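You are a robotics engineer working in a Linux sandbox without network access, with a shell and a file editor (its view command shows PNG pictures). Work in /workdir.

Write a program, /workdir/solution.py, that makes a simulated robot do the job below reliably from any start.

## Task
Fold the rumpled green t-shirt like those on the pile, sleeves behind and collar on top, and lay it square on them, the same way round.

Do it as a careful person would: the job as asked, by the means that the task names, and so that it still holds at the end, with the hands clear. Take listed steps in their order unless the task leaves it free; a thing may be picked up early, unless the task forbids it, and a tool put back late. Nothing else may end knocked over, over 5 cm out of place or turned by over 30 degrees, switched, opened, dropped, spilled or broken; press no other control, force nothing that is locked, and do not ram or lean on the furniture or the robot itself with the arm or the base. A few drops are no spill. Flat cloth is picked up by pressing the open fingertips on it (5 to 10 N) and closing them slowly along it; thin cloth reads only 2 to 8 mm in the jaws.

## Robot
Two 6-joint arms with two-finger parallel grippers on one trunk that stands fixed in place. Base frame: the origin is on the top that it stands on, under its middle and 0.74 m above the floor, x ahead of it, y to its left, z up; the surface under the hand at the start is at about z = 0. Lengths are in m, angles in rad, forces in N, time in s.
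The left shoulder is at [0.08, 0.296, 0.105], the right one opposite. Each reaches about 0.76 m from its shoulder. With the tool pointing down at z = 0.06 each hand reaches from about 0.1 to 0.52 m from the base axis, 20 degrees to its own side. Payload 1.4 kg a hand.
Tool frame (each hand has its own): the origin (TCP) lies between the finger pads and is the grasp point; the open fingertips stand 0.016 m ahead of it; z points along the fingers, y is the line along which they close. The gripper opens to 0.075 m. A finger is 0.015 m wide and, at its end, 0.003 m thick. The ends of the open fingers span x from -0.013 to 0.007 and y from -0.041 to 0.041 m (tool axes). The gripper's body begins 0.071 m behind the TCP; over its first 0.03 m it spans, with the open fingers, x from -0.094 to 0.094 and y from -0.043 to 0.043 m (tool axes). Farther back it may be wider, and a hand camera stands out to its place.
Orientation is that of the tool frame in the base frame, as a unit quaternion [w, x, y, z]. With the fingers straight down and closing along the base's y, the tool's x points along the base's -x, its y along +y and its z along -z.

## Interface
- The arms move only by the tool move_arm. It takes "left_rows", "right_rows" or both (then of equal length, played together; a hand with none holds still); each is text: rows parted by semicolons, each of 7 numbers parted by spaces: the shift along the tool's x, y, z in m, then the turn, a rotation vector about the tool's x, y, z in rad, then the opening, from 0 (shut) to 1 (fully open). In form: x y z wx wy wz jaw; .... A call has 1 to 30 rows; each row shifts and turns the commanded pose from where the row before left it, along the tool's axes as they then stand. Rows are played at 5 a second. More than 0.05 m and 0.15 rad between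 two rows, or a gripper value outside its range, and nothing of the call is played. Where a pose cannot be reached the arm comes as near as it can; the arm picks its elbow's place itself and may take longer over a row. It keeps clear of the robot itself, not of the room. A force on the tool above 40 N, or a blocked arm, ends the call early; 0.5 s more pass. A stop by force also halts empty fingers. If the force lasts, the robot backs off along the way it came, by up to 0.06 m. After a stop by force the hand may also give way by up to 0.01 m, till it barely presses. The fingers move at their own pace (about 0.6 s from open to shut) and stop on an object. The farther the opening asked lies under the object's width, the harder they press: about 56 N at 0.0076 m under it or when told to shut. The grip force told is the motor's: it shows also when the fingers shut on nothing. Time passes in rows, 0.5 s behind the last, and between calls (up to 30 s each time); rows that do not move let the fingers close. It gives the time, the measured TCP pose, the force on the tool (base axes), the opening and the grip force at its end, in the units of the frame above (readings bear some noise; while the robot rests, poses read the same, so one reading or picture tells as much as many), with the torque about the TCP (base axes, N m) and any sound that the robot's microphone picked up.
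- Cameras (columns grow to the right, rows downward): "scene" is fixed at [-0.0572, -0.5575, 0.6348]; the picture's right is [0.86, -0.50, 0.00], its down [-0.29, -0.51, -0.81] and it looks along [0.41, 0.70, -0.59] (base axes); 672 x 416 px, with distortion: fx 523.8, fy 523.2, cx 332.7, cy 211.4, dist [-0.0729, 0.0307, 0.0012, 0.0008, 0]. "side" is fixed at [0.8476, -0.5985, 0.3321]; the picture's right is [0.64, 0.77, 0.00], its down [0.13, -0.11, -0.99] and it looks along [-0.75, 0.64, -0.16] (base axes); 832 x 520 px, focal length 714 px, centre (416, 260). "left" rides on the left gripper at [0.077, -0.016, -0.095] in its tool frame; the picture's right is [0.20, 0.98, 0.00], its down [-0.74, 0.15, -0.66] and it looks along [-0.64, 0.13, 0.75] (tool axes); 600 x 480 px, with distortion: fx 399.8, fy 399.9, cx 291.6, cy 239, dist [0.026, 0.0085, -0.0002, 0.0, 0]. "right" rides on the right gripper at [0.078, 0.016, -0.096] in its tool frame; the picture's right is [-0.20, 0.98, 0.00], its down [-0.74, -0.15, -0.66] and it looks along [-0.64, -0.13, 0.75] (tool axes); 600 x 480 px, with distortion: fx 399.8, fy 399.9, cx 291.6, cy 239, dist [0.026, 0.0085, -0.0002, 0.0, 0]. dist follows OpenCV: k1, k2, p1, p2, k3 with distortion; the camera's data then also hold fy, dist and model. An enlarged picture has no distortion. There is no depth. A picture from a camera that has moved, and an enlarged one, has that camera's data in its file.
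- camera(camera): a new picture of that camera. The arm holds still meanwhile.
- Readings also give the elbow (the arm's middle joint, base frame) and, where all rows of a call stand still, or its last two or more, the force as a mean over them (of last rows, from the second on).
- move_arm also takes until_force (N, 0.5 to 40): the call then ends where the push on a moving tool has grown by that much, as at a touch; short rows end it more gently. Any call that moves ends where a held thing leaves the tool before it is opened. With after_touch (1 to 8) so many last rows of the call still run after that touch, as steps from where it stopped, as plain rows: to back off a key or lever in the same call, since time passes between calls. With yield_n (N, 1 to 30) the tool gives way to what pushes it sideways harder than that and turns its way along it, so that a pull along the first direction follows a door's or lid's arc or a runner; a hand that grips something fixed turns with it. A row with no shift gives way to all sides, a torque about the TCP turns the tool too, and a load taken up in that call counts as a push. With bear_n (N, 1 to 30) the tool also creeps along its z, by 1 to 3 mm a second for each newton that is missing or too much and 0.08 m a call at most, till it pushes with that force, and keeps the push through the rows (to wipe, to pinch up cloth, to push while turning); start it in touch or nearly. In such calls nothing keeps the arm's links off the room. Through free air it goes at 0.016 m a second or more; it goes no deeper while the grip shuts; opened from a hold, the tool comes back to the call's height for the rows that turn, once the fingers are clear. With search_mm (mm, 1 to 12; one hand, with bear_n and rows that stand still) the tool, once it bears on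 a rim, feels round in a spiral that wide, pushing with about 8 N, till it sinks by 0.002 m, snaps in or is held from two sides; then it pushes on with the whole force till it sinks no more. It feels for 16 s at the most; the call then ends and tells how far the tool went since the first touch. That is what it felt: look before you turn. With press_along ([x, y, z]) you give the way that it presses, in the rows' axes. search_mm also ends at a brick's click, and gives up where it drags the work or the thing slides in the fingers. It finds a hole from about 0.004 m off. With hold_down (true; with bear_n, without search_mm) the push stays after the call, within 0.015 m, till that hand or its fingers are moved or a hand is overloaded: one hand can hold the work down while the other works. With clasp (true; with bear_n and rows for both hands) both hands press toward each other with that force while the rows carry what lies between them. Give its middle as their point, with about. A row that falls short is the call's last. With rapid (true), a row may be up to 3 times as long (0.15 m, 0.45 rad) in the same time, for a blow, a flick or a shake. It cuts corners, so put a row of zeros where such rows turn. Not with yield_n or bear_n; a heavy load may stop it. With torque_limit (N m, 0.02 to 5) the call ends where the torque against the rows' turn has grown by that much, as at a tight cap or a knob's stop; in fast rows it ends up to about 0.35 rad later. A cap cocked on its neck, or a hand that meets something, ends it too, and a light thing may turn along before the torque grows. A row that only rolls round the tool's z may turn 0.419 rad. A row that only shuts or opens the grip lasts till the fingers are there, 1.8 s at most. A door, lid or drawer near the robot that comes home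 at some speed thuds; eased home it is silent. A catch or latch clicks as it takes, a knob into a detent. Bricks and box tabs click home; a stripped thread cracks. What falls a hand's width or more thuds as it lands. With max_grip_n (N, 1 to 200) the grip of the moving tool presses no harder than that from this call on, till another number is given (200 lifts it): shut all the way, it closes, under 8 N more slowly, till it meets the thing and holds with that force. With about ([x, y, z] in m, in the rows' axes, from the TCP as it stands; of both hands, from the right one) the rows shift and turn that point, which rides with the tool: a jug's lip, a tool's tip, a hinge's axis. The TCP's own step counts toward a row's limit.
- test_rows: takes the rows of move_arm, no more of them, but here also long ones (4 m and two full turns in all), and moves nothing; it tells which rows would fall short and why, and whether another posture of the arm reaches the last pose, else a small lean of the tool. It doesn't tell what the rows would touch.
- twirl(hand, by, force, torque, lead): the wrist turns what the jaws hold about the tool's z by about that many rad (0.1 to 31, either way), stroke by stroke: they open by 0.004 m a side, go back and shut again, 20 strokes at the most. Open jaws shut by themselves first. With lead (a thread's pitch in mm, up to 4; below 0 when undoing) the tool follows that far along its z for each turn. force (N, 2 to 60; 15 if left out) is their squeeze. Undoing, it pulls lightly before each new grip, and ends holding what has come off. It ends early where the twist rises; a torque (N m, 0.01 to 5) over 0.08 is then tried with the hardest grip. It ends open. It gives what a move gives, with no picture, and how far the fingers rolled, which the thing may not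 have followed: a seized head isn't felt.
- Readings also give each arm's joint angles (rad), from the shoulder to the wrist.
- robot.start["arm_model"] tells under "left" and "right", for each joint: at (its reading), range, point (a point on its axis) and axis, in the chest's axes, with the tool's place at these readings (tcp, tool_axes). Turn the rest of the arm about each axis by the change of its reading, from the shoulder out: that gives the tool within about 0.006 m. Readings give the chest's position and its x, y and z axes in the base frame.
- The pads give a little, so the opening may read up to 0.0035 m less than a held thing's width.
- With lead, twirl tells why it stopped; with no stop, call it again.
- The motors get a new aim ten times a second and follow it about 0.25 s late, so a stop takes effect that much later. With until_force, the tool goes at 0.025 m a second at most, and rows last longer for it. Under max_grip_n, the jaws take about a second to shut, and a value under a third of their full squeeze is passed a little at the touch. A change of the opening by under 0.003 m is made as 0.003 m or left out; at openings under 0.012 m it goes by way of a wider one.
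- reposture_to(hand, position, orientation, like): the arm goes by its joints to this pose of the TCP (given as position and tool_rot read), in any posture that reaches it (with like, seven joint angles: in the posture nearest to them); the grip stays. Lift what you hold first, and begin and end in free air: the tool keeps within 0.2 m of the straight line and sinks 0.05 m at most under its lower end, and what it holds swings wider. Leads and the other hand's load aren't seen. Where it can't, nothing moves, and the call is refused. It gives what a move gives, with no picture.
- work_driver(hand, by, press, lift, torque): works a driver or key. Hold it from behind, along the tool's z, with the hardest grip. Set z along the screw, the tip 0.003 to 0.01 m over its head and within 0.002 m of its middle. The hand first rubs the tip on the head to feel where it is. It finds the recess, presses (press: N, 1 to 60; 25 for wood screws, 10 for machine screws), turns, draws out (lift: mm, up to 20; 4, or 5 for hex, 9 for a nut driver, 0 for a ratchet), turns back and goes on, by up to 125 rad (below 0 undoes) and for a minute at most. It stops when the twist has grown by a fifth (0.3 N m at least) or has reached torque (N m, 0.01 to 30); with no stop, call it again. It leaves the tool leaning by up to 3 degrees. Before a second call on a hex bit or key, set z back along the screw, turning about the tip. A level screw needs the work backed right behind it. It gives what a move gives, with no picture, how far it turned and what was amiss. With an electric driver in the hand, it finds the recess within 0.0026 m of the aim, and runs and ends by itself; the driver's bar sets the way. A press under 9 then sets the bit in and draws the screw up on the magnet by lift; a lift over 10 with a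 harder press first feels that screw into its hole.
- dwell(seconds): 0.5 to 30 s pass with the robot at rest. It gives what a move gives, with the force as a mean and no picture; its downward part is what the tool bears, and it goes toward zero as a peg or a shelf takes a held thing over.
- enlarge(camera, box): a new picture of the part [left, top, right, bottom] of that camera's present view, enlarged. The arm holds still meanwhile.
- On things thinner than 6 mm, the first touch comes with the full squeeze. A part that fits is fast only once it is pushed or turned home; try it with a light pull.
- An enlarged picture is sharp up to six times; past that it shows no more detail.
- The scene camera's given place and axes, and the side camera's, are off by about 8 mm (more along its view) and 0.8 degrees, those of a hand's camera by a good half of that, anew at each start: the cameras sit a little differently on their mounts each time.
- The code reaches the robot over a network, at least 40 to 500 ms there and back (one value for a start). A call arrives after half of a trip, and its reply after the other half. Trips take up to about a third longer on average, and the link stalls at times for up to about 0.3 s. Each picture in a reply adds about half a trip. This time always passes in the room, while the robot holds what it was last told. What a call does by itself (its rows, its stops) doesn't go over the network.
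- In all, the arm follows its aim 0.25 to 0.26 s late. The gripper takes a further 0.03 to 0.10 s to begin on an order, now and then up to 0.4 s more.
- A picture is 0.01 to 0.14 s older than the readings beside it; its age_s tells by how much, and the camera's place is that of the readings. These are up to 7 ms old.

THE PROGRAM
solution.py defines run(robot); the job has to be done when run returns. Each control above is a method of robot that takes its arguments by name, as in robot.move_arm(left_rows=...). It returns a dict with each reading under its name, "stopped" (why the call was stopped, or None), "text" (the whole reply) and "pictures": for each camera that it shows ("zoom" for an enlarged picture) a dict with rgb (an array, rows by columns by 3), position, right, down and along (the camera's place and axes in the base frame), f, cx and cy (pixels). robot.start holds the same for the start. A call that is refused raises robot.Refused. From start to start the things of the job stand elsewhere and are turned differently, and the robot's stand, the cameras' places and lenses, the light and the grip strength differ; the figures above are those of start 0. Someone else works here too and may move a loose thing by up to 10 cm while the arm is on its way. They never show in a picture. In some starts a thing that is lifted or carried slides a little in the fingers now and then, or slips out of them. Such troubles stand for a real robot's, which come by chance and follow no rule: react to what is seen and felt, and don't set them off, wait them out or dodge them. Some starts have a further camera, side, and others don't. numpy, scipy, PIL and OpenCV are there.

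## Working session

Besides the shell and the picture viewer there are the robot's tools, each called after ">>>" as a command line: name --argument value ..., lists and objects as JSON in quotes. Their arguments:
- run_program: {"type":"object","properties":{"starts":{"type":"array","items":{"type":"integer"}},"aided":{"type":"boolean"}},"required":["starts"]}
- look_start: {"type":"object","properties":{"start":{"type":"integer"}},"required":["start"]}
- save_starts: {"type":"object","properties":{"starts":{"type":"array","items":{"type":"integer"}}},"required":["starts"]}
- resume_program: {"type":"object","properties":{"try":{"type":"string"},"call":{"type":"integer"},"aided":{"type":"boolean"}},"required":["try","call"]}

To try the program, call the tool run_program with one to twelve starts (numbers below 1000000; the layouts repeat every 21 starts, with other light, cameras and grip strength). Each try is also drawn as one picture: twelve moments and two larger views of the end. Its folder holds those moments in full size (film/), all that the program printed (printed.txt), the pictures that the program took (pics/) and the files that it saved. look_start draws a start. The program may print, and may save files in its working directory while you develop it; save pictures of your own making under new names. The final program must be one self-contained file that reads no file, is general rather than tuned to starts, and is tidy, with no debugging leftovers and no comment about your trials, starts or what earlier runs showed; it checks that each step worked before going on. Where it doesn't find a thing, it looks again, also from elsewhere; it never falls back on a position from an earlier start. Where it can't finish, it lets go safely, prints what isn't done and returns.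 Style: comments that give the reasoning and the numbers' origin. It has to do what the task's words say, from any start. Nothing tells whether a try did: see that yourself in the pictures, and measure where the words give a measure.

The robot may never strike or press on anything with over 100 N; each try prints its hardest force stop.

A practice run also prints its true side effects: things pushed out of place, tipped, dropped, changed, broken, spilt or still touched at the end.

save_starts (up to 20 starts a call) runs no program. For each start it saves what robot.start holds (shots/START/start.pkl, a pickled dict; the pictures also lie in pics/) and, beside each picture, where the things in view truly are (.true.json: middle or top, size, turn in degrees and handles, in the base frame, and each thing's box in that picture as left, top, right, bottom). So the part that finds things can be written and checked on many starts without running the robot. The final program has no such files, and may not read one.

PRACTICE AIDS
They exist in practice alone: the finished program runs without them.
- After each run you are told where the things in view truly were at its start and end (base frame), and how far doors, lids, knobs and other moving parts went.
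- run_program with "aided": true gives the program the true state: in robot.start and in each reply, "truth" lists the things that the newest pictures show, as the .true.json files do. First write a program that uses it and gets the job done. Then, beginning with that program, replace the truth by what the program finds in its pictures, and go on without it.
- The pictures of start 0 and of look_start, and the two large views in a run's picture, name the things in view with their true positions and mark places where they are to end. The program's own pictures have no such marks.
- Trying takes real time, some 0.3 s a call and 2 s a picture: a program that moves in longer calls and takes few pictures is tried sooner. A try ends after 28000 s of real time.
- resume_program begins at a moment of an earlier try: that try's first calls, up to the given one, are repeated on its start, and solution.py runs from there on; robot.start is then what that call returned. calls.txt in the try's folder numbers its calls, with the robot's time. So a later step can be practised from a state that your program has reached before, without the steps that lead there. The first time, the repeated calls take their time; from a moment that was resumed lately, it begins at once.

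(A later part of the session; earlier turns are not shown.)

```bash
cd /workdir && cat mk.sh && wc -l src/*.py && cat src/a_geometry.py src/b_motion.py
```

```text
#!/bin/bash
cd /workdir; cat src/a_geometry.py src/b_motion.py src/c_vision.py src/d_map.py src/dev.py src/e_shapes.py src/f_job.py "$@" > solution.py; python -m py_compile solution.py
  138 src/a_geometry.py
  140 src/b_motion.py
  174 src/c_vision.py
  103 src/d_map.py
   75 src/dev.py
   98 src/e_shapes.py
  431 src/f_job.py
   22 src/z_dev.py
   26 src/z_pile.py
 1207 total
import re
from itertools import product

import cv2
import numpy as np
from scipy import ndimage
from scipy.optimize import nnls
from scipy.spatial import cKDTree
from scipy.spatial.transform import Rotation

HANDS = ("left", "right")
SIDE = {"left": 1, "right": -1}
UP = np.array([0.0, 0.0, 1.0])
TIP = 0.016        # the fingertips stand this far ahead of the TCP
FULL_GAP = 0.075   # the gripper's whole opening


class Trouble(Exception):
    """A step did not work out."""


# ---------------------------------------------------------------- geometry

def vec(*numbers):
    return np.array(numbers, float)


def turn(rotvec):
    return cv2.Rodrigues(np.array(rotvec, float))[0]


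def rotvec(matrix):
    return Rotation.from_matrix(matrix).as_rotvec()


def along(degrees):
    """The level unit vector with this heading."""
    return vec(np.cos(np.radians(degrees)), np.sin(np.radians(degrees)), 0)


def heading(v):
    return np.degrees(np.arctan2(v[1], v[0]))


def wrap(degrees):
    return (degrees + 180) % 360 - 180


def tool(yaw, lean=0.0, toward=0.0):
    """Fingers down, closing across the heading `yaw`; then the tips lean toward a heading."""
    down = turn(np.radians(yaw) * UP) @ np.diag([-1.0, 1.0, -1.0])
    return turn(np.radians(lean) * along(toward - 90)) @ down


class Arm:
    """One arm's kinematics, from the model that the robot gives."""

    MOVING = [0, 1, 3, 4, 5, 6]   # the third of the seven readings belongs to no joint

    def __init__(self, model, chest):
        self.rest = np.array(model["at"])[self.MOVING]
        self.points = np.array(model["point"])[self.MOVING] + chest
        axes = np.array(model["axis"])[self.MOVING]
        self.axes = axes / np.linalg.norm(axes, axis=1, keepdims=True)
        self.tcp = np.array(model["tcp"]) + chest
        self.tool_axes = Rotation.from_matrix(np.array(model["tool_axes"]).T).as_matrix()
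        # The margin keeps a trailing or sagging arm off its joints' ends.
        self.low, self.high = (np.array(model["range"])[self.MOVING] + [0.06, -0.06]).T
        # The elbow is straight at 0.24 rad; near there the arm stalls and misreads forces.
        self.low[2] = 0.62
        self.foot = self.points[0] * [1, 1, 0]
        self.offset = np.zeros(6)   # true joint angles less the readings
        self.mount = np.zeros(6)    # the camera's true turn and shift on its mount

    def chain(self, q):
        """The tool's place and axes, and each joint's place and axis."""
        rot, shift, points, axes = np.eye(3), np.zeros(3), [], []
        for point, axis, angle in zip(self.points, self.axes, q - self.rest):
            points.append(rot @ point + shift)
            axes.append(rot @ axis)
            step = turn(axis * angle)
            shift = rot @ (point - step @ point) + shift
            rot = rot @ step
        return rot @ self.tcp + shift, rot @ self.tool_axes, np.array(points), np.array(axes)

    def pose(self, q):
        return self.chain(q)[:2]

    def within_reach(self, tip, axes):
        """The axes, leaned outward as far as a high or far place demands."""
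        out = (tip - self.foot) * [1, 1, 0]
        reach = np.linalg.norm(out)
        lean = np.arctan2(axes[:, 2] @ out / reach, -axes[2, 2])
        # Seen from the side the arm is two links of 0.26 m from a shoulder at (0.02, 0.105),
        # and the fingertips hang 0.257 m under the wrist and 0.044 m nearer in.
        for need in np.arange(lean, max(lean, np.pi / 2) + 0.005, 0.01):
            wrist = complex(reach - 0.02, tip[2] - 0.105) + complex(0.044, 0.257) * np.exp(1j * need)
            if abs(wrist) < 0.49 and np.angle(wrist) - np.arccos(abs(wrist) / 0.52) < need + 0.07:
                break
        return turn((need - lean) * np.cross(out / reach, UP)) @ axes

    def reaches(self, tip, axes):
        return np.allclose(self.within_reach(tip, axes), axes)

    def level(self, tip, yaw, lean):
        """A pose with both fingertips equally high: it leans only about their closing line."""
        outward = np.sign(along(yaw) @ (tip - self.foot))
        for more in range(50):
            axes = tool(yaw, lean + outward * more, yaw)
            if self.reaches(tip, axes):
                break
        return tip, axes

    def solve(self, tip, axes, q):
        """True joint angles for the fingertips' pose, from the guess q; the lean gives way."""
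        axes = self.within_reach(tip, axes)
        place = tip - TIP * axes[:, 2]
        weight = 0.02   # m per rad: the place counts far more than the lean
        low, high = self.low + self.offset, self.high + self.offset
        q = np.clip(q, low, high)
        for _ in range(40):
            p, rot, points, hinges = self.chain(q)
            error = np.r_[place - p, weight * rotvec(axes @ rot.T)]
            jacobian = np.r_[np.cross(hinges, p - points).T, weight * hinges.T]
            free = np.ones(6, bool)
            for _ in range(3):
                j = jacobian * free
                step = np.linalg.solve(j.T @ j + 2e-5 * np.eye(6), j.T @ error)
                stuck = ((q <= low) & (step < 0)) | ((q >= high) & (step > 0))
                if not stuck.any():
                    break
                free &= ~stuck
            size = np.abs(step).max()
            q = np.clip(q + step * 0.3 / max(size, 0.3), low, high)
            if size < 1e-3:
                break
        return q


# ---------------------------------------------------------------- moving

def raised(poses, by):
    return {h: (tip + by * UP, axes) for h, (tip, axes) in poses.items()}


class Hands:
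    """Moves the fingertips in true coordinates, through the robot's relative rows."""

    def __init__(self, robot):
        self.robot, self.now = robot, robot.start
        chest = np.array(self.now["chest position"])
        self.arms = {h: Arm(self.now["arm_model"][h], chest) for h in HANDS}
        # Rows count along the commanded axes, so these are tracked; the commanded place is
        # taken from the reading at each call, which cancels the soft joints' sag.
        self.aimed = {h: self.read_pose(h)[1] for h in HANDS}
        self.jaw = {h: 1.0 for h in HANDS}

    def readings(self, hand):
        return np.array(self.now[hand + "_joint angles"])[Arm.MOVING]

    def joints(self, hand):
        return self.readings(hand) + self.arms[hand].offset

    def read_pose(self, hand):
        w, x, y, z = self.now[hand + "_tool_rot"]
        return np.array(self.now[hand + "_position"]), Rotation.from_quat([x, y, z, w]).as_matrix()

    def pose(self, hand):
        """The fingertips' true place and the tool's true axes."""
        place, axes = self.arms[hand].pose(self.joints(hand))
        return place + TIP * axes[:, 2], axes

    def gap(self, hand):
        return self.now[hand + "_finger_gap"]

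    def call(self, rows, **options):
        """One call of move_arm; a stop leaves the command where the tool is."""
        self.now = self.robot.move_arm(**options, **{
            h + "_rows": ";".join(" ".join(f"{x:.5f}" for x in row) for row in rows[h])
            for h in rows})
        short = [float(x) for x in re.findall(r"short by ([0-9.]+) m", self.now["text"])]
        if self.now["stopped"] or max(short, default=0) > 0.02:
            self.aimed.update({h: self.read_pose(h)[1] for h in rows})
            raise Trouble(self.now["stopped"] or "a pose was out of reach")

    def play(self, paths, **options):
        """Play equally long lists of true joint angles, in rows of under 0.05 m and 0.15 rad."""
        last = {h: (self.read_pose(h)[0], self.aimed[h]) for h in paths}
        rows = {h: [] for h in paths}
        for step in zip(*paths.values()):
            goal = {h: self.arms[h].pose(q - self.arms[h].offset) for h, q in zip(paths, step)}
            shift = {h: goal[h][0] - last[h][0] for h in paths}
            swing = {h: rotvec(last[h][1].T @ goal[h][1]) for h in paths}
            parts = 1 + int(max(max(np.linalg.norm(shift[h]) / 0.049,
                                    np.linalg.norm(swing[h]) / 0.148) for h in paths))
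            for h in paths:
                rows[h] += [[*(shift[h] @ last[h][1] @ turn(swing[h] * k / parts) / parts),
                             *(swing[h] / parts), self.jaw[h]] for k in range(parts)]
            last = goal
        self.aimed.update({h: last[h][1] for h in paths})
        for first in range(0, len(next(iter(rows.values()))), 30):
            self.call({h: rows[h][first:first + 30] for h in rows}, **options)

    def move(self, *waypoints, pace=0.04, **options):
        """Straight lines through waypoints {hand: (fingertips, axes)}, pace metres a row."""
        last = {h: self.pose(h) for h in waypoints[0]}
        paths = {h: [self.joints(h)] for h in last}
        for goal in waypoints:
            swing = {h: rotvec(last[h][1].T @ goal[h][1]) for h in last}
            steps = 1 + int(max(max(np.linalg.norm(goal[h][0] - last[h][0]) / pace,
                                    np.linalg.norm(swing[h]) / 0.13) for h in last))
            for share in np.arange(1, steps + 1) / steps:
                for h in last:
                    axes = last[h][1] @ turn(swing[h] * share)
                    tip = last[h][0] + (goal[h][0] - last[h][0]) * share
                    paths[h].append(self.arms[h].solve(tip, axes, paths[h][-1]))
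            last = goal
        self.play({h: path[1:] for h, path in paths.items()}, **options)

    def swing(self, goals):
        """Go to true joint angles {hand: q} by the joints, which never meets a joint's end."""
        steps = 1
        for h, q in goals.items():
            poses = [self.arms[h].pose(a) for a in np.linspace(self.joints(h), q, 9)]
            steps = max([steps] + [8 * max(np.linalg.norm(a[0] - b[0]) / 0.046,
                                           np.linalg.norm(rotvec(a[1].T @ b[1])) / 0.14)
                                   for a, b in zip(poses, poses[1:])])
        self.play({h: np.linspace(self.joints(h), q, int(steps) + 2)[1:] for h, q in goals.items()})

    def swing_to(self, goals):
        """Go to poses {hand: (fingertips, axes)} by the joints."""
        self.swing({h: self.arms[h].solve(tip, axes, self.guess(h, tip, axes))
                    for h, (tip, axes) in goals.items()})

    def guess(self, hand, tip, axes):
        """Of a few plain postures that face the place, the one whose tool is turned most alike."""
        arm = self.arms[hand]
        postures = [vec(0, 0, 1.6, 1.3, 1.57, roll) for roll in (-1.6, -0.8, 0, 0.8, 1.6)]
        for q in postures:
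            q[0] = np.radians(heading(tip - arm.foot)) * arm.axes[0, 2]
        return min(postures, key=lambda q: np.linalg.norm(rotvec(arm.pose(q)[1].T @ axes)))

    def settle(self, goals):
        """Friction leaves the tool some millimetres short: add what is missing, twice at most."""
        for _ in range(2):
            if all(np.linalg.norm(self.pose(h)[0] - tip) < 0.003 for h, (tip, _) in goals.items()):
                return
            self.move(goals)

    def rise(self, hands, by):
        self.move(raised({h: self.pose(h) for h in hands}, by))

    def stand(self, hands, rows=1, **options):
        self.call({h: [[0, 0, 0, 0, 0, 0, self.jaw[h]]] * rows for h in hands}, **options)

    def set_jaws(self, hands, gap):
        """The jaws go to this gap in the next move."""
        self.jaw.update({h: gap / FULL_GAP for h in hands})

    def bearing(self, hand, force):
        """The options of move_arm that keep the hand pressing straight down."""
        return {"bear_n": force, "press_along": [float(x) for x in -UP @ self.aimed[hand]]}

    def press(self, hand, z, force):
        """Creep down from just above the level z until the fingertips bear on what lies there."""
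        for _ in range(9):
            before = self.pose(hand)[0][2]
            self.stand([hand], 4, **self.bearing(hand, force))
            if before - 0.002 < self.pose(hand)[0][2] < z + 0.02:
                return
        raise Trouble("the fingers did not come to rest where they should")

    def picture(self, hand):
        return self.readings(hand), self.robot.camera(camera=hand)["pictures"][hand]

    def view(self, hand):
        return View(self.arms[hand], *self.picture(hand))
```

```bash
cd /workdir && cat src/c_vision.py src/d_map.py src/dev.py
```

```text
# ---------------------------------------------------------------- seeing

CLOTH_Z = 0.003   # the outline of two flat layers of cloth lies about this high


def tint_of(rgb):
    """Green less red as a share of all light: shadows and exposure do not change it."""
    smooth = cv2.GaussianBlur(rgb.astype(np.float32), (0, 0), 0.8)
    return (smooth[..., 1] - smooth[..., 0]) / (smooth.sum(2) + 20)


def own_hand(pictures):
    """The pixels that are dark and not green in most of a hand's pictures: its open gripper."""
    votes = 0
    for picture in pictures:
        level = cv2.GaussianBlur(picture["rgb"].max(2), (0, 0), 1)
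        votes += (level < 0.62 * np.percentile(level, 80)) & (tint_of(picture["rgb"]) < 0.03)
    parts = ndimage.label(ndimage.binary_opening(votes > 0.7 * len(pictures)))[0]
    return ndimage.binary_fill_holes(np.isin(parts, parts[-1][parts[-1] > 0]))


class View:
    """A hand camera's picture, sorted into green cloth, bare table and the rest."""

    def __init__(self, arm, readings, picture):
        self.arm, self.readings, self.rgb = arm, readings, picture["rgb"]
        self.lens = np.array([[picture["f"], 0, picture["cx"]],
                              [0, picture.get("fy", picture["f"]), picture["cy"]], [0, 0, 1]])
        self.dist = np.array(picture.get("dist", np.zeros(5)), float)
        self.play = np.zeros(6)   # this posture's own turn and shift, from the joints' slack
        p, rot = arm.pose(readings)
        axes = np.array([picture["right"], picture["down"], picture["along"]]).T
        self.axes_on_tool = rot.T @ Rotation.from_matrix(axes).as_matrix()
        self.place_on_tool = rot.T @ (np.array(picture["position"]) - p)

        tint = tint_of(self.rgb)
        clearance = ndimage.distance_transform_edt(~arm.in_picture)
        self.clear = clearance > 4
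        self.cloth = ndimage.binary_opening((tint > 0.03) & self.clear, iterations=2)
        self.cloth = ndimage.binary_fill_holes(self.cloth)   # the print belongs to the cloth
        self.table = ndimage.binary_opening((tint < -0.035) & self.clear) & ~self.cloth

        edge = self.cloth & ~ndimage.binary_erosion(self.cloth, border_value=1)
        edge &= (ndimage.distance_transform_edt(~self.table) < 4.5) & (clearance > 8)
        rows, cols = (a[::4] for a in np.nonzero(edge))
        blur = cv2.GaussianBlur(self.cloth.astype(np.float32), (0, 0), 3)
        inward = np.stack([g[rows, cols] for g in np.gradient(blur)[::-1]], 1)
        inward /= np.linalg.norm(inward, axis=1, keepdims=True) + 1e-9
        pixels = np.c_[cols, rows].astype(float)
        self.edge_rays = self.rays(pixels)
        self.tangent_rays = self.rays(pixels + inward[:, ::-1] * [1, -1])

    def fingertip_miss(self, mount):
        """How many pixels the two fingertips are seen from where this mount would show them."""
        tips = vec([0.007, -0.039, TIP], [0.007, 0.039, TIP]) - self.place_on_tool
        rows, cols = np.nonzero(self.arm.in_picture)
        seen = []
        for u, v in self._pixels(tips @ self.axes_on_tool):
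            near = np.hypot(cols - u, rows - v) < 60
            top = near & (rows < rows[near].min() + 4)
            seen.append([cols[top].mean(), rows[top].min()])
        shown = self._pixels((tips - mount[3:]) @ turn(mount[:3]) @ self.axes_on_tool)
        return (shown - seen).ravel()

    def _pixels(self, seen):
        depth = np.maximum(seen[..., 2], 1e-3)
        x, y = seen[..., 0] / depth, seen[..., 1] / depth
        k1, k2, p1, p2, k3 = self.dist
        r2 = np.minimum(x * x + y * y, 2.0)
        scale = 1 + r2 * (k1 + r2 * (k2 + r2 * k3))
        x, y = (x * scale + 2 * p1 * x * y + p2 * (r2 + 2 * x * x),
                y * scale + p1 * (r2 + 2 * y * y) + 2 * p2 * x * y)
        return np.stack([x, y], -1) * np.diag(self.lens)[:2] + self.lens[:2, 2]

    def rays(self, pixels):
        if len(pixels) == 0:
            return np.zeros((0, 3))
        flat = cv2.undistortPoints(pixels[:, None], self.lens, self.dist)[:, 0]
        return np.c_[flat, np.ones(len(flat))]

    def camera(self):
        """The camera's true place and axes, as well as they are known."""
        p, rot = self.arm.pose(self.readings + self.arm.offset)
        p, rot = p + self.play[3:], turn(self.play[:3]) @ rot
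        return (p + rot @ (self.place_on_tool + self.arm.mount[3:]),
                rot @ turn(self.arm.mount[:3]) @ self.axes_on_tool)

    def project(self, points):
        place, axes = self.camera()
        return self._pixels((points - place) @ axes)

    def outline(self, z=CLOTH_Z):
        """The cloth's edge cast on the level z: points and their unit normals."""
        place, axes = self.camera()
        cast = []
        for rays in (self.edge_rays, self.tangent_rays):
            way = rays @ axes.T
            cast.append(place + way * (z - place[2]) / np.minimum(way[:, 2:], -1e-3))
        normals = np.cross(cast[1] - cast[0], UP)
        return cast[0], normals / (np.linalg.norm(normals, axis=1, keepdims=True) + 1e-12)


def pair_up(points, normals, others, other_normals, reach):
    """Indices of outline points that lie within reach of each other and face the same way."""
    if len(points) == 0 or len(others) == 0:
        return np.zeros(0, int), np.zeros(0, int)
    tree = cKDTree(np.c_[others, reach * other_normals])
    distance, nearest = tree.query(np.c_[points, reach * normals])
    near = np.flatnonzero(distance < reach)
    return near, nearest[near]


def calibrate(views):
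    """Find the joints' offsets and the cameras' mounts that make all views' outlines agree.

    Returns for each view the share of its outline that other views confirm within 4 mm.
    """
    arms = list(dict.fromkeys(view.arm for view in views))
    first_play = 12 * len(arms)
    # What to expect: joints 2 degrees off, mounts 0.5 degrees and 3 mm, as the robot's
    # description has it; a posture's own slack is a fraction of that.
    spread = np.r_[np.tile([0.04] * 6 + [0.008] * 3 + [0.004] * 3, len(arms)),
                   np.tile([0.008] * 3 + [0.002] * 3, len(views))]
    x = np.zeros(len(spread))
    for reach in np.r_[np.geomspace(0.08, 0.004, 14), 0.004, 0.004]:
        for i, arm in enumerate(arms):
            arm.offset, arm.mount = x[12 * i:12 * i + 6], x[12 * i + 6:12 * i + 12]
        outlines, slopes = [], []
        prior = np.diag(spread ** -2)
        for k, view in enumerate(views):
            own = slice(first_play + 6 * k, first_play + 6 * k + 6)
            view.play = x[own]
            tcp, rot, joints, hinges = view.arm.chain(view.readings + view.arm.offset)
            place = view.camera()[0]
            # How the camera turns and shifts with each unknown.
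            motion = np.zeros((6, len(x)))
            i = 12 * arms.index(view.arm)
            motion[:, i:i + 6] = np.r_[hinges.T, np.cross(hinges, place - joints).T]
            motion[:3, i + 6:i + 9] = motion[3:, i + 9:i + 12] = rot
            motion[:, own] = np.eye(6)
            motion[3:, own][:, :3] = np.cross(np.eye(3), place - tcp).T
            # The fingertips themselves are only some millimetres off.
            tip = np.zeros((3, len(x)))
            tip[:, i:i + 6] = np.cross(hinges, tcp - joints).T
            prior += tip.T @ tip / (0.008 ** 2 * len(views))
            points, normals = view.outline()
            ray = points - place
            # A ray's foot slides along the ray to stay on the table.
            felt = normals - UP * ((normals * ray).sum(1) / ray[:, 2])[:, None]
            outlines.append((points, normals))
            slopes.append(np.c_[np.cross(ray, felt), felt] @ motion)
        normal, gradient = prior, prior @ x
        for i, arm in enumerate(arms):
            view = next(view for view in views if view.arm is arm)
            miss = view.fingertip_miss(arm.mount)
            slope = np.zeros((4, len(x)))
            for k, nudge in enumerate(1e-4 * np.eye(6)):
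                slope[:, 12 * i + 6 + k] = (view.fingertip_miss(arm.mount + nudge) - miss) / 1e-4
            normal += slope.T @ slope / 2 ** 2   # a tip is found to 2 pixels
            gradient += slope.T @ miss / 2 ** 2
        confirmed = [np.zeros(len(points), bool) for points, _ in outlines]
        for a, b in zip(*np.triu_indices(len(views), 1)):
            i, j = pair_up(*outlines[a], *outlines[b], reach)
            miss = ((outlines[a][0][i] - outlines[b][0][j]) * outlines[b][1][j]).sum(1)
            # Neighbouring points err alike, so each counts for little.
            weight = 0.3 / len(views) / ((reach / 4) ** 2 + miss ** 2)
            slope = slopes[a][i] - slopes[b][j]
            normal += slope.T @ (slope * weight[:, None])
            gradient += slope.T @ (miss * weight)
            confirmed[a][i] = confirmed[b][j] = True
        x = x - np.linalg.solve(normal, gradient)
    return np.array([c.mean() if len(c) else 0.0 for c in confirmed])


CELL = 0.002                  # the map's grain
MAP_X, MAP_Y = (-0.06, 0.80), (-0.72, 0.52)   # all that the arms reach


class Map:
    """Views merged on the level z, as seen from straight above."""

    def __init__(self, views, z=CLOTH_Z):
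        x, y = np.meshgrid(np.arange(*MAP_X, CELL), np.arange(*MAP_Y, CELL), indexing="ij")
        self.points = np.stack([x, y, np.full_like(x, z)], -1)
        cloth, table = np.zeros((2, *x.shape), bool)
        colour, weights = np.zeros((*x.shape, 3)), np.zeros(x.shape)
        for view in views:
            pixels = view.project(self.points).astype(np.float32)
            layers = np.dstack([view.cloth, view.table, view.clear]).astype(np.float32)
            layers = cv2.remap(layers, pixels, None, cv2.INTER_LINEAR) > 0.5
            cloth |= layers[..., 0]
            table |= layers[..., 1]
            # The steepest view of a spot shows it best.
            ray = self.points - view.camera()[0]
            weight = layers[..., 2] * (ray[..., 2] ** 2 / (ray ** 2).sum(-1)) ** 8
            colour += cv2.remap(view.rgb, pixels, None, cv2.INTER_LINEAR) * weight[..., None]
            weights += weight
        self.rgb = (colour / (weights[..., None] + 1e-30)).astype(np.uint8)
        self.table = table
        # What stands up hides the table behind it from one view, but not from another.
        self.cloth = ndimage.binary_fill_holes(ndimage.binary_opening(cloth & ~table, iterations=2))

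    def pieces(self):
        """The masks of the pieces of cloth over 100 cm2, the largest first."""
        labels, count = ndimage.label(self.cloth)
        masks = [labels == k for k in 1 + np.argsort(-np.bincount(labels.ravel())[1:])[:4]]
        return [m for m in masks if m.sum() * CELL ** 2 > 0.01]

    def largest(self):
        pieces = self.pieces()
        if not pieces:
            raise Trouble("no cloth is in sight")
        return pieces[0]

    def outline(self, mask):
        """The points of the mask's outline, anticlockwise, one every CELL."""
        found = cv2.findContours(mask.astype(np.uint8), cv2.RETR_EXTERNAL, cv2.CHAIN_APPROX_NONE)
        cols, rows = max(found[0], key=len)[:, 0].T
        line = ndimage.gaussian_filter1d(self.points[rows, cols, :2], 1.5, axis=0, mode="wrap")
        line = line @ [1, 1j]
        if (np.conj(line) * np.roll(line, -1)).imag.sum() < 0:
            line = line[::-1]
        line = evenly(np.r_[line, line[0]])
        return np.c_[line.real, line.imag, np.zeros(len(line))]

    def differs(self, newer, point):
        """Whether a newer map shows the cloth's edge elsewhere within 0.09 m of the point."""
        # Folds that stand up seem to shift between views, and most of all over the table.
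        gone = newer.table & ndimage.binary_erosion(self.cloth, iterations=8)
        come = newer.cloth & ndimage.binary_erosion(self.table, iterations=18)
        near = np.linalg.norm(self.points - point, axis=-1) < 0.09
        log("differs", (gone & near).sum(), (come & near).sum(), ((newer.table | newer.cloth) & near).sum()) #DEV
        return ((gone | come) & near).sum() * CELL ** 2 > 0.0008


def evenly(line):
    """A line of complex numbers, sampled once every CELL."""
    length = np.r_[0, np.cumsum(np.abs(np.diff(line)))]
    return np.interp(np.arange(0, length[-1], CELL), length, line)


class Frame:
    """A place and a heading on the table; frame(s, t) lies s ahead of it and t to its left."""

    def __init__(self, origin, yaw):
        self.origin, self.yaw = vec(origin[0], origin[1], 0), yaw

    def __call__(self, s, t=0.0, z=0.0):
        return self.origin + s * along(self.yaw) + t * along(self.yaw + 90) + z * UP

    def local(self, points):
        return (points - self.origin) @ turn(np.radians(self.yaw) * UP)

    def near(self, other, metres, degrees):
        return (np.linalg.norm(self.origin - other.origin) < metres
                and abs(wrap(self.yaw - other.yaw)) < degrees)


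def match(outline, corners, accept=lambda frame: True):
    """Where a stretch of the outline runs most like the line through corners [(s, t), ...].

    Returns the frame of those corners and the mean miss.
    """
    shape = evenly(np.array(corners) @ [1, 1j])
    line = outline @ [1, 1j, 0]
    stretches = line[(np.arange(len(line))[:, None] + np.arange(len(shape))) % len(line)]
    centred = stretches - stretches.mean(1, keepdims=True)
    spin = np.exp(1j * np.angle(centred @ np.conj(shape - shape.mean())))
    miss = np.abs(centred - spin[:, None] * (shape - shape.mean())).mean(1)
    for k in np.argsort(miss):
        origin = stretches[k].mean() - spin[k] * shape.mean()
        frame = Frame((origin.real, origin.imag), np.degrees(np.angle(spin[k])))
        if accept(frame):
            return frame, miss[k]
    return None, np.inf


# ---- development only
import time, pickle, glob, json
say=_print=print; _LOG=[]
def log(*a):
    if not _LOG: _LOG.append(open('log.txt','w'))
    _print(*a,file=_LOG[0],flush=True)
class Spy:
    def __init__(s,r):
        s.r=r; s.start=r.start; s.n=0; s.Refused=r.Refused; s.truth=None; s.tl=''; s.pl=''
    def __getattr__(s,name):
        def f(**kw):
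            t=time.time(); L=getattr(s.r,name)(**kw); s.n+=1
            if 'clock' in L:
                hs=[h for h in HANDS if h+'_rows' in kw]; n=kw[hs[0]+'_rows'].count(';')+1 if hs else 0
                o={k:v for k,v in kw.items() if 'rows' not in k and k!='press_along'}
                log(f"[{s.n}] {time.time()-t:.0f}s t={L['clock']} n={n} {o or ''} {(L['stopped'] or '')[:90]}",*[f"| {h[0]} {(s.H.pose(h)[0]*1e3).round().astype(int) if 0 else (true_tip(s.H,L,h)*1e3).round().astype(int)} F{np.round(L[h+'_wrist_force']).astype(int)} g{L[h+'_finger_gap']*1e3:.1f}/{L[h+'_grasp_force']:.0f}" for h in hs])
                for l in L['text'].split('\n'):
                    if not l.startswith(('left_','right_','chest','clock','stopped')) and 'joints allow' not in l and 'so far' not in l: log('     >>',l[:250])
                e=np.array(L['left_elbow'])
                if e[1]-e[0]>0.45: log('     !! left elbow',e)
            if 'truth' in L:
                T=L['truth']; T=T['things'] if isinstance(T,dict) else T
                for th in T:
                    if th['name']=='green t-shirt': s.truth=th; s.tl=f"c {(np.array(th['corners'])*1e3).round().astype(int).tolist()} own {(np.array(th['own_corners'])*1e3).round().astype(int).tolist()} neck {(np.array(th['neck'])*1e3).round().astype(int).tolist()} open {th['lies_open']} top {th['top_z']} mid {(np.array(th['centre'])*1e3).round().astype(int).tolist()}"
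                ps=[t for t in T if t['name'].startswith('folded')]
                if ps: s.both={int(t['centre'][2]>0.02):[round(t['centre'][0]*1e3),round(t['centre'][1]*1e3),round(t['yaw']+90)] for t in ps}
                if ps: t=max(ps,key=lambda t:t['centre'][2]); s.pl=f" pile {[round(t['centre'][0]*1e3),round(t['centre'][1]*1e3),t['yaw']]}" if t['centre'][2]>0.02 else s.pl
            return L
        return f
def true_tip(H,L,h):
    p,R=H.arms[h].pose(np.array(L[h+'_joint angles'])[Arm.MOVING]+H.arms[h].offset); return p+TIP*R[:,2]
def snap(H,cams,tag):
    for c in cams.split():
        if c=='side' and 'side' not in H.robot.start.get('pictures',{}): continue
        p=H.robot.camera(camera=c)['pictures'][c]; cv2.imwrite(f'p_{H.robot.n:03d}_{c}_{tag}.jpg',p['rgb'][...,::-1])
    log('   ',tag,H.robot.tl+H.robot.pl)
def draw(H,m,tag,marks=(),lines=()):
    im=np.ascontiguousarray(m.rgb[...,::-1]); k=2; im=cv2.resize(im,None,fx=k,fy=k,interpolation=cv2.INTER_CUBIC)
    px=lambda p:(int(((p[1]-MAP_Y[0])/CELL+0.5)*k),int(((p[0]-MAP_X[0])/CELL+0.5)*k))
    for x in np.arange(0,0.8,0.1):
        for y in np.arange(-0.7,0.51,0.1): cv2.circle(im,px((x,y)),1,(255,255,0),-1)
    for p in marks: cv2.circle(im,px(p),4,(0,0,255),-1)
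    for l in lines: cv2.polylines(im,[np.array([px(p) for p in l])],False,(0,255,255),1,cv2.LINE_AA)
    cv2.imwrite(f'm_{H.robot.n:03d}_{tag}.jpg',im[::-1,::-1]); log('   ',tag,H.robot.tl+H.robot.pl)
def which_start(robot):
    p=robot.start['pictures']['scene']['position']
    for f in glob.glob('/workdir/shots/*/pics/000_scene.json'):
        if np.abs(np.array(json.load(open(f))['position'])-p).max()<1e-3: return int(f.split('/')[3])
    return -1

def save_state(J,**kw):
    H=J.hands; kw={k:(('F',v.origin,v.yaw) if isinstance(v,Frame) else v) for k,v in kw.items()}
    pickle.dump(dict(arms={h:a.__dict__ for h,a in H.arms.items()},aimed=H.aimed,jaw=H.jaw,now={k:v for k,v in H.now.items() if k not in('pictures','truth')},kw=kw),open(f'state_{H.robot.n}.pkl','wb')); say('state',H.robot.n)
def load_state(robot,f):
    D=pickle.load(open(f,'rb')); robot=Spy(robot); robot.start=pickle.load(open('/workdir/shots/2/start.pkl','rb')); J=Job(robot); H=robot.H=J.hands
    for h in HANDS: H.arms[h].__dict__.update(D['arms'][h])
    H.aimed,H.jaw,H.now=D['aimed'],D['jaw'],D['now']
    return J,{k:(Frame(*v[1:]) if isinstance(v,tuple) and isinstance(v[0],str) else v) for k,v in D['kw'].items()}
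def resume_state(robot):
    """find the saved state that fits robot.start (a hand picture or readings) and the variant for it"""
    best=None
    for f in glob.glob('/workdir/runs/*/state_*.pkl'):
        n=pickle.load(open(f,'rb'))['now']
        if 'left_position' in robot.start: d=sum(np.abs(np.array(n[h+'_position'])-robot.start[h+'_position']).sum() for h in HANDS)
        else:
            h,p=next(iter(robot.start['pictures'].items())); w,x,y,z=n[h+'_tool_rot']
            d=np.linalg.norm(np.array(n[h+'_position'])+Rotation.from_quat([x,y,z,w]).apply([.0775,-.016*SIDE[h],-.0955])-p['position'])
        if best is None or d<best[0]: best=(d,f)
    J,kw=load_state(robot,best[1]); key=best[1].split('/')[3]
    V=json.load(open('/workdir/variants.json')); v={**V.get('all',{}),**V.get(key,{})}
    say(key,round(best[0],4),v)
    return J,kw,v

def box(F,l=0.229,w=0.189): return [F(a*l/2,b*w/2) for a,b in ((1,1),(1,-1),(-1,-1),(-1,1),(1,1))]
```

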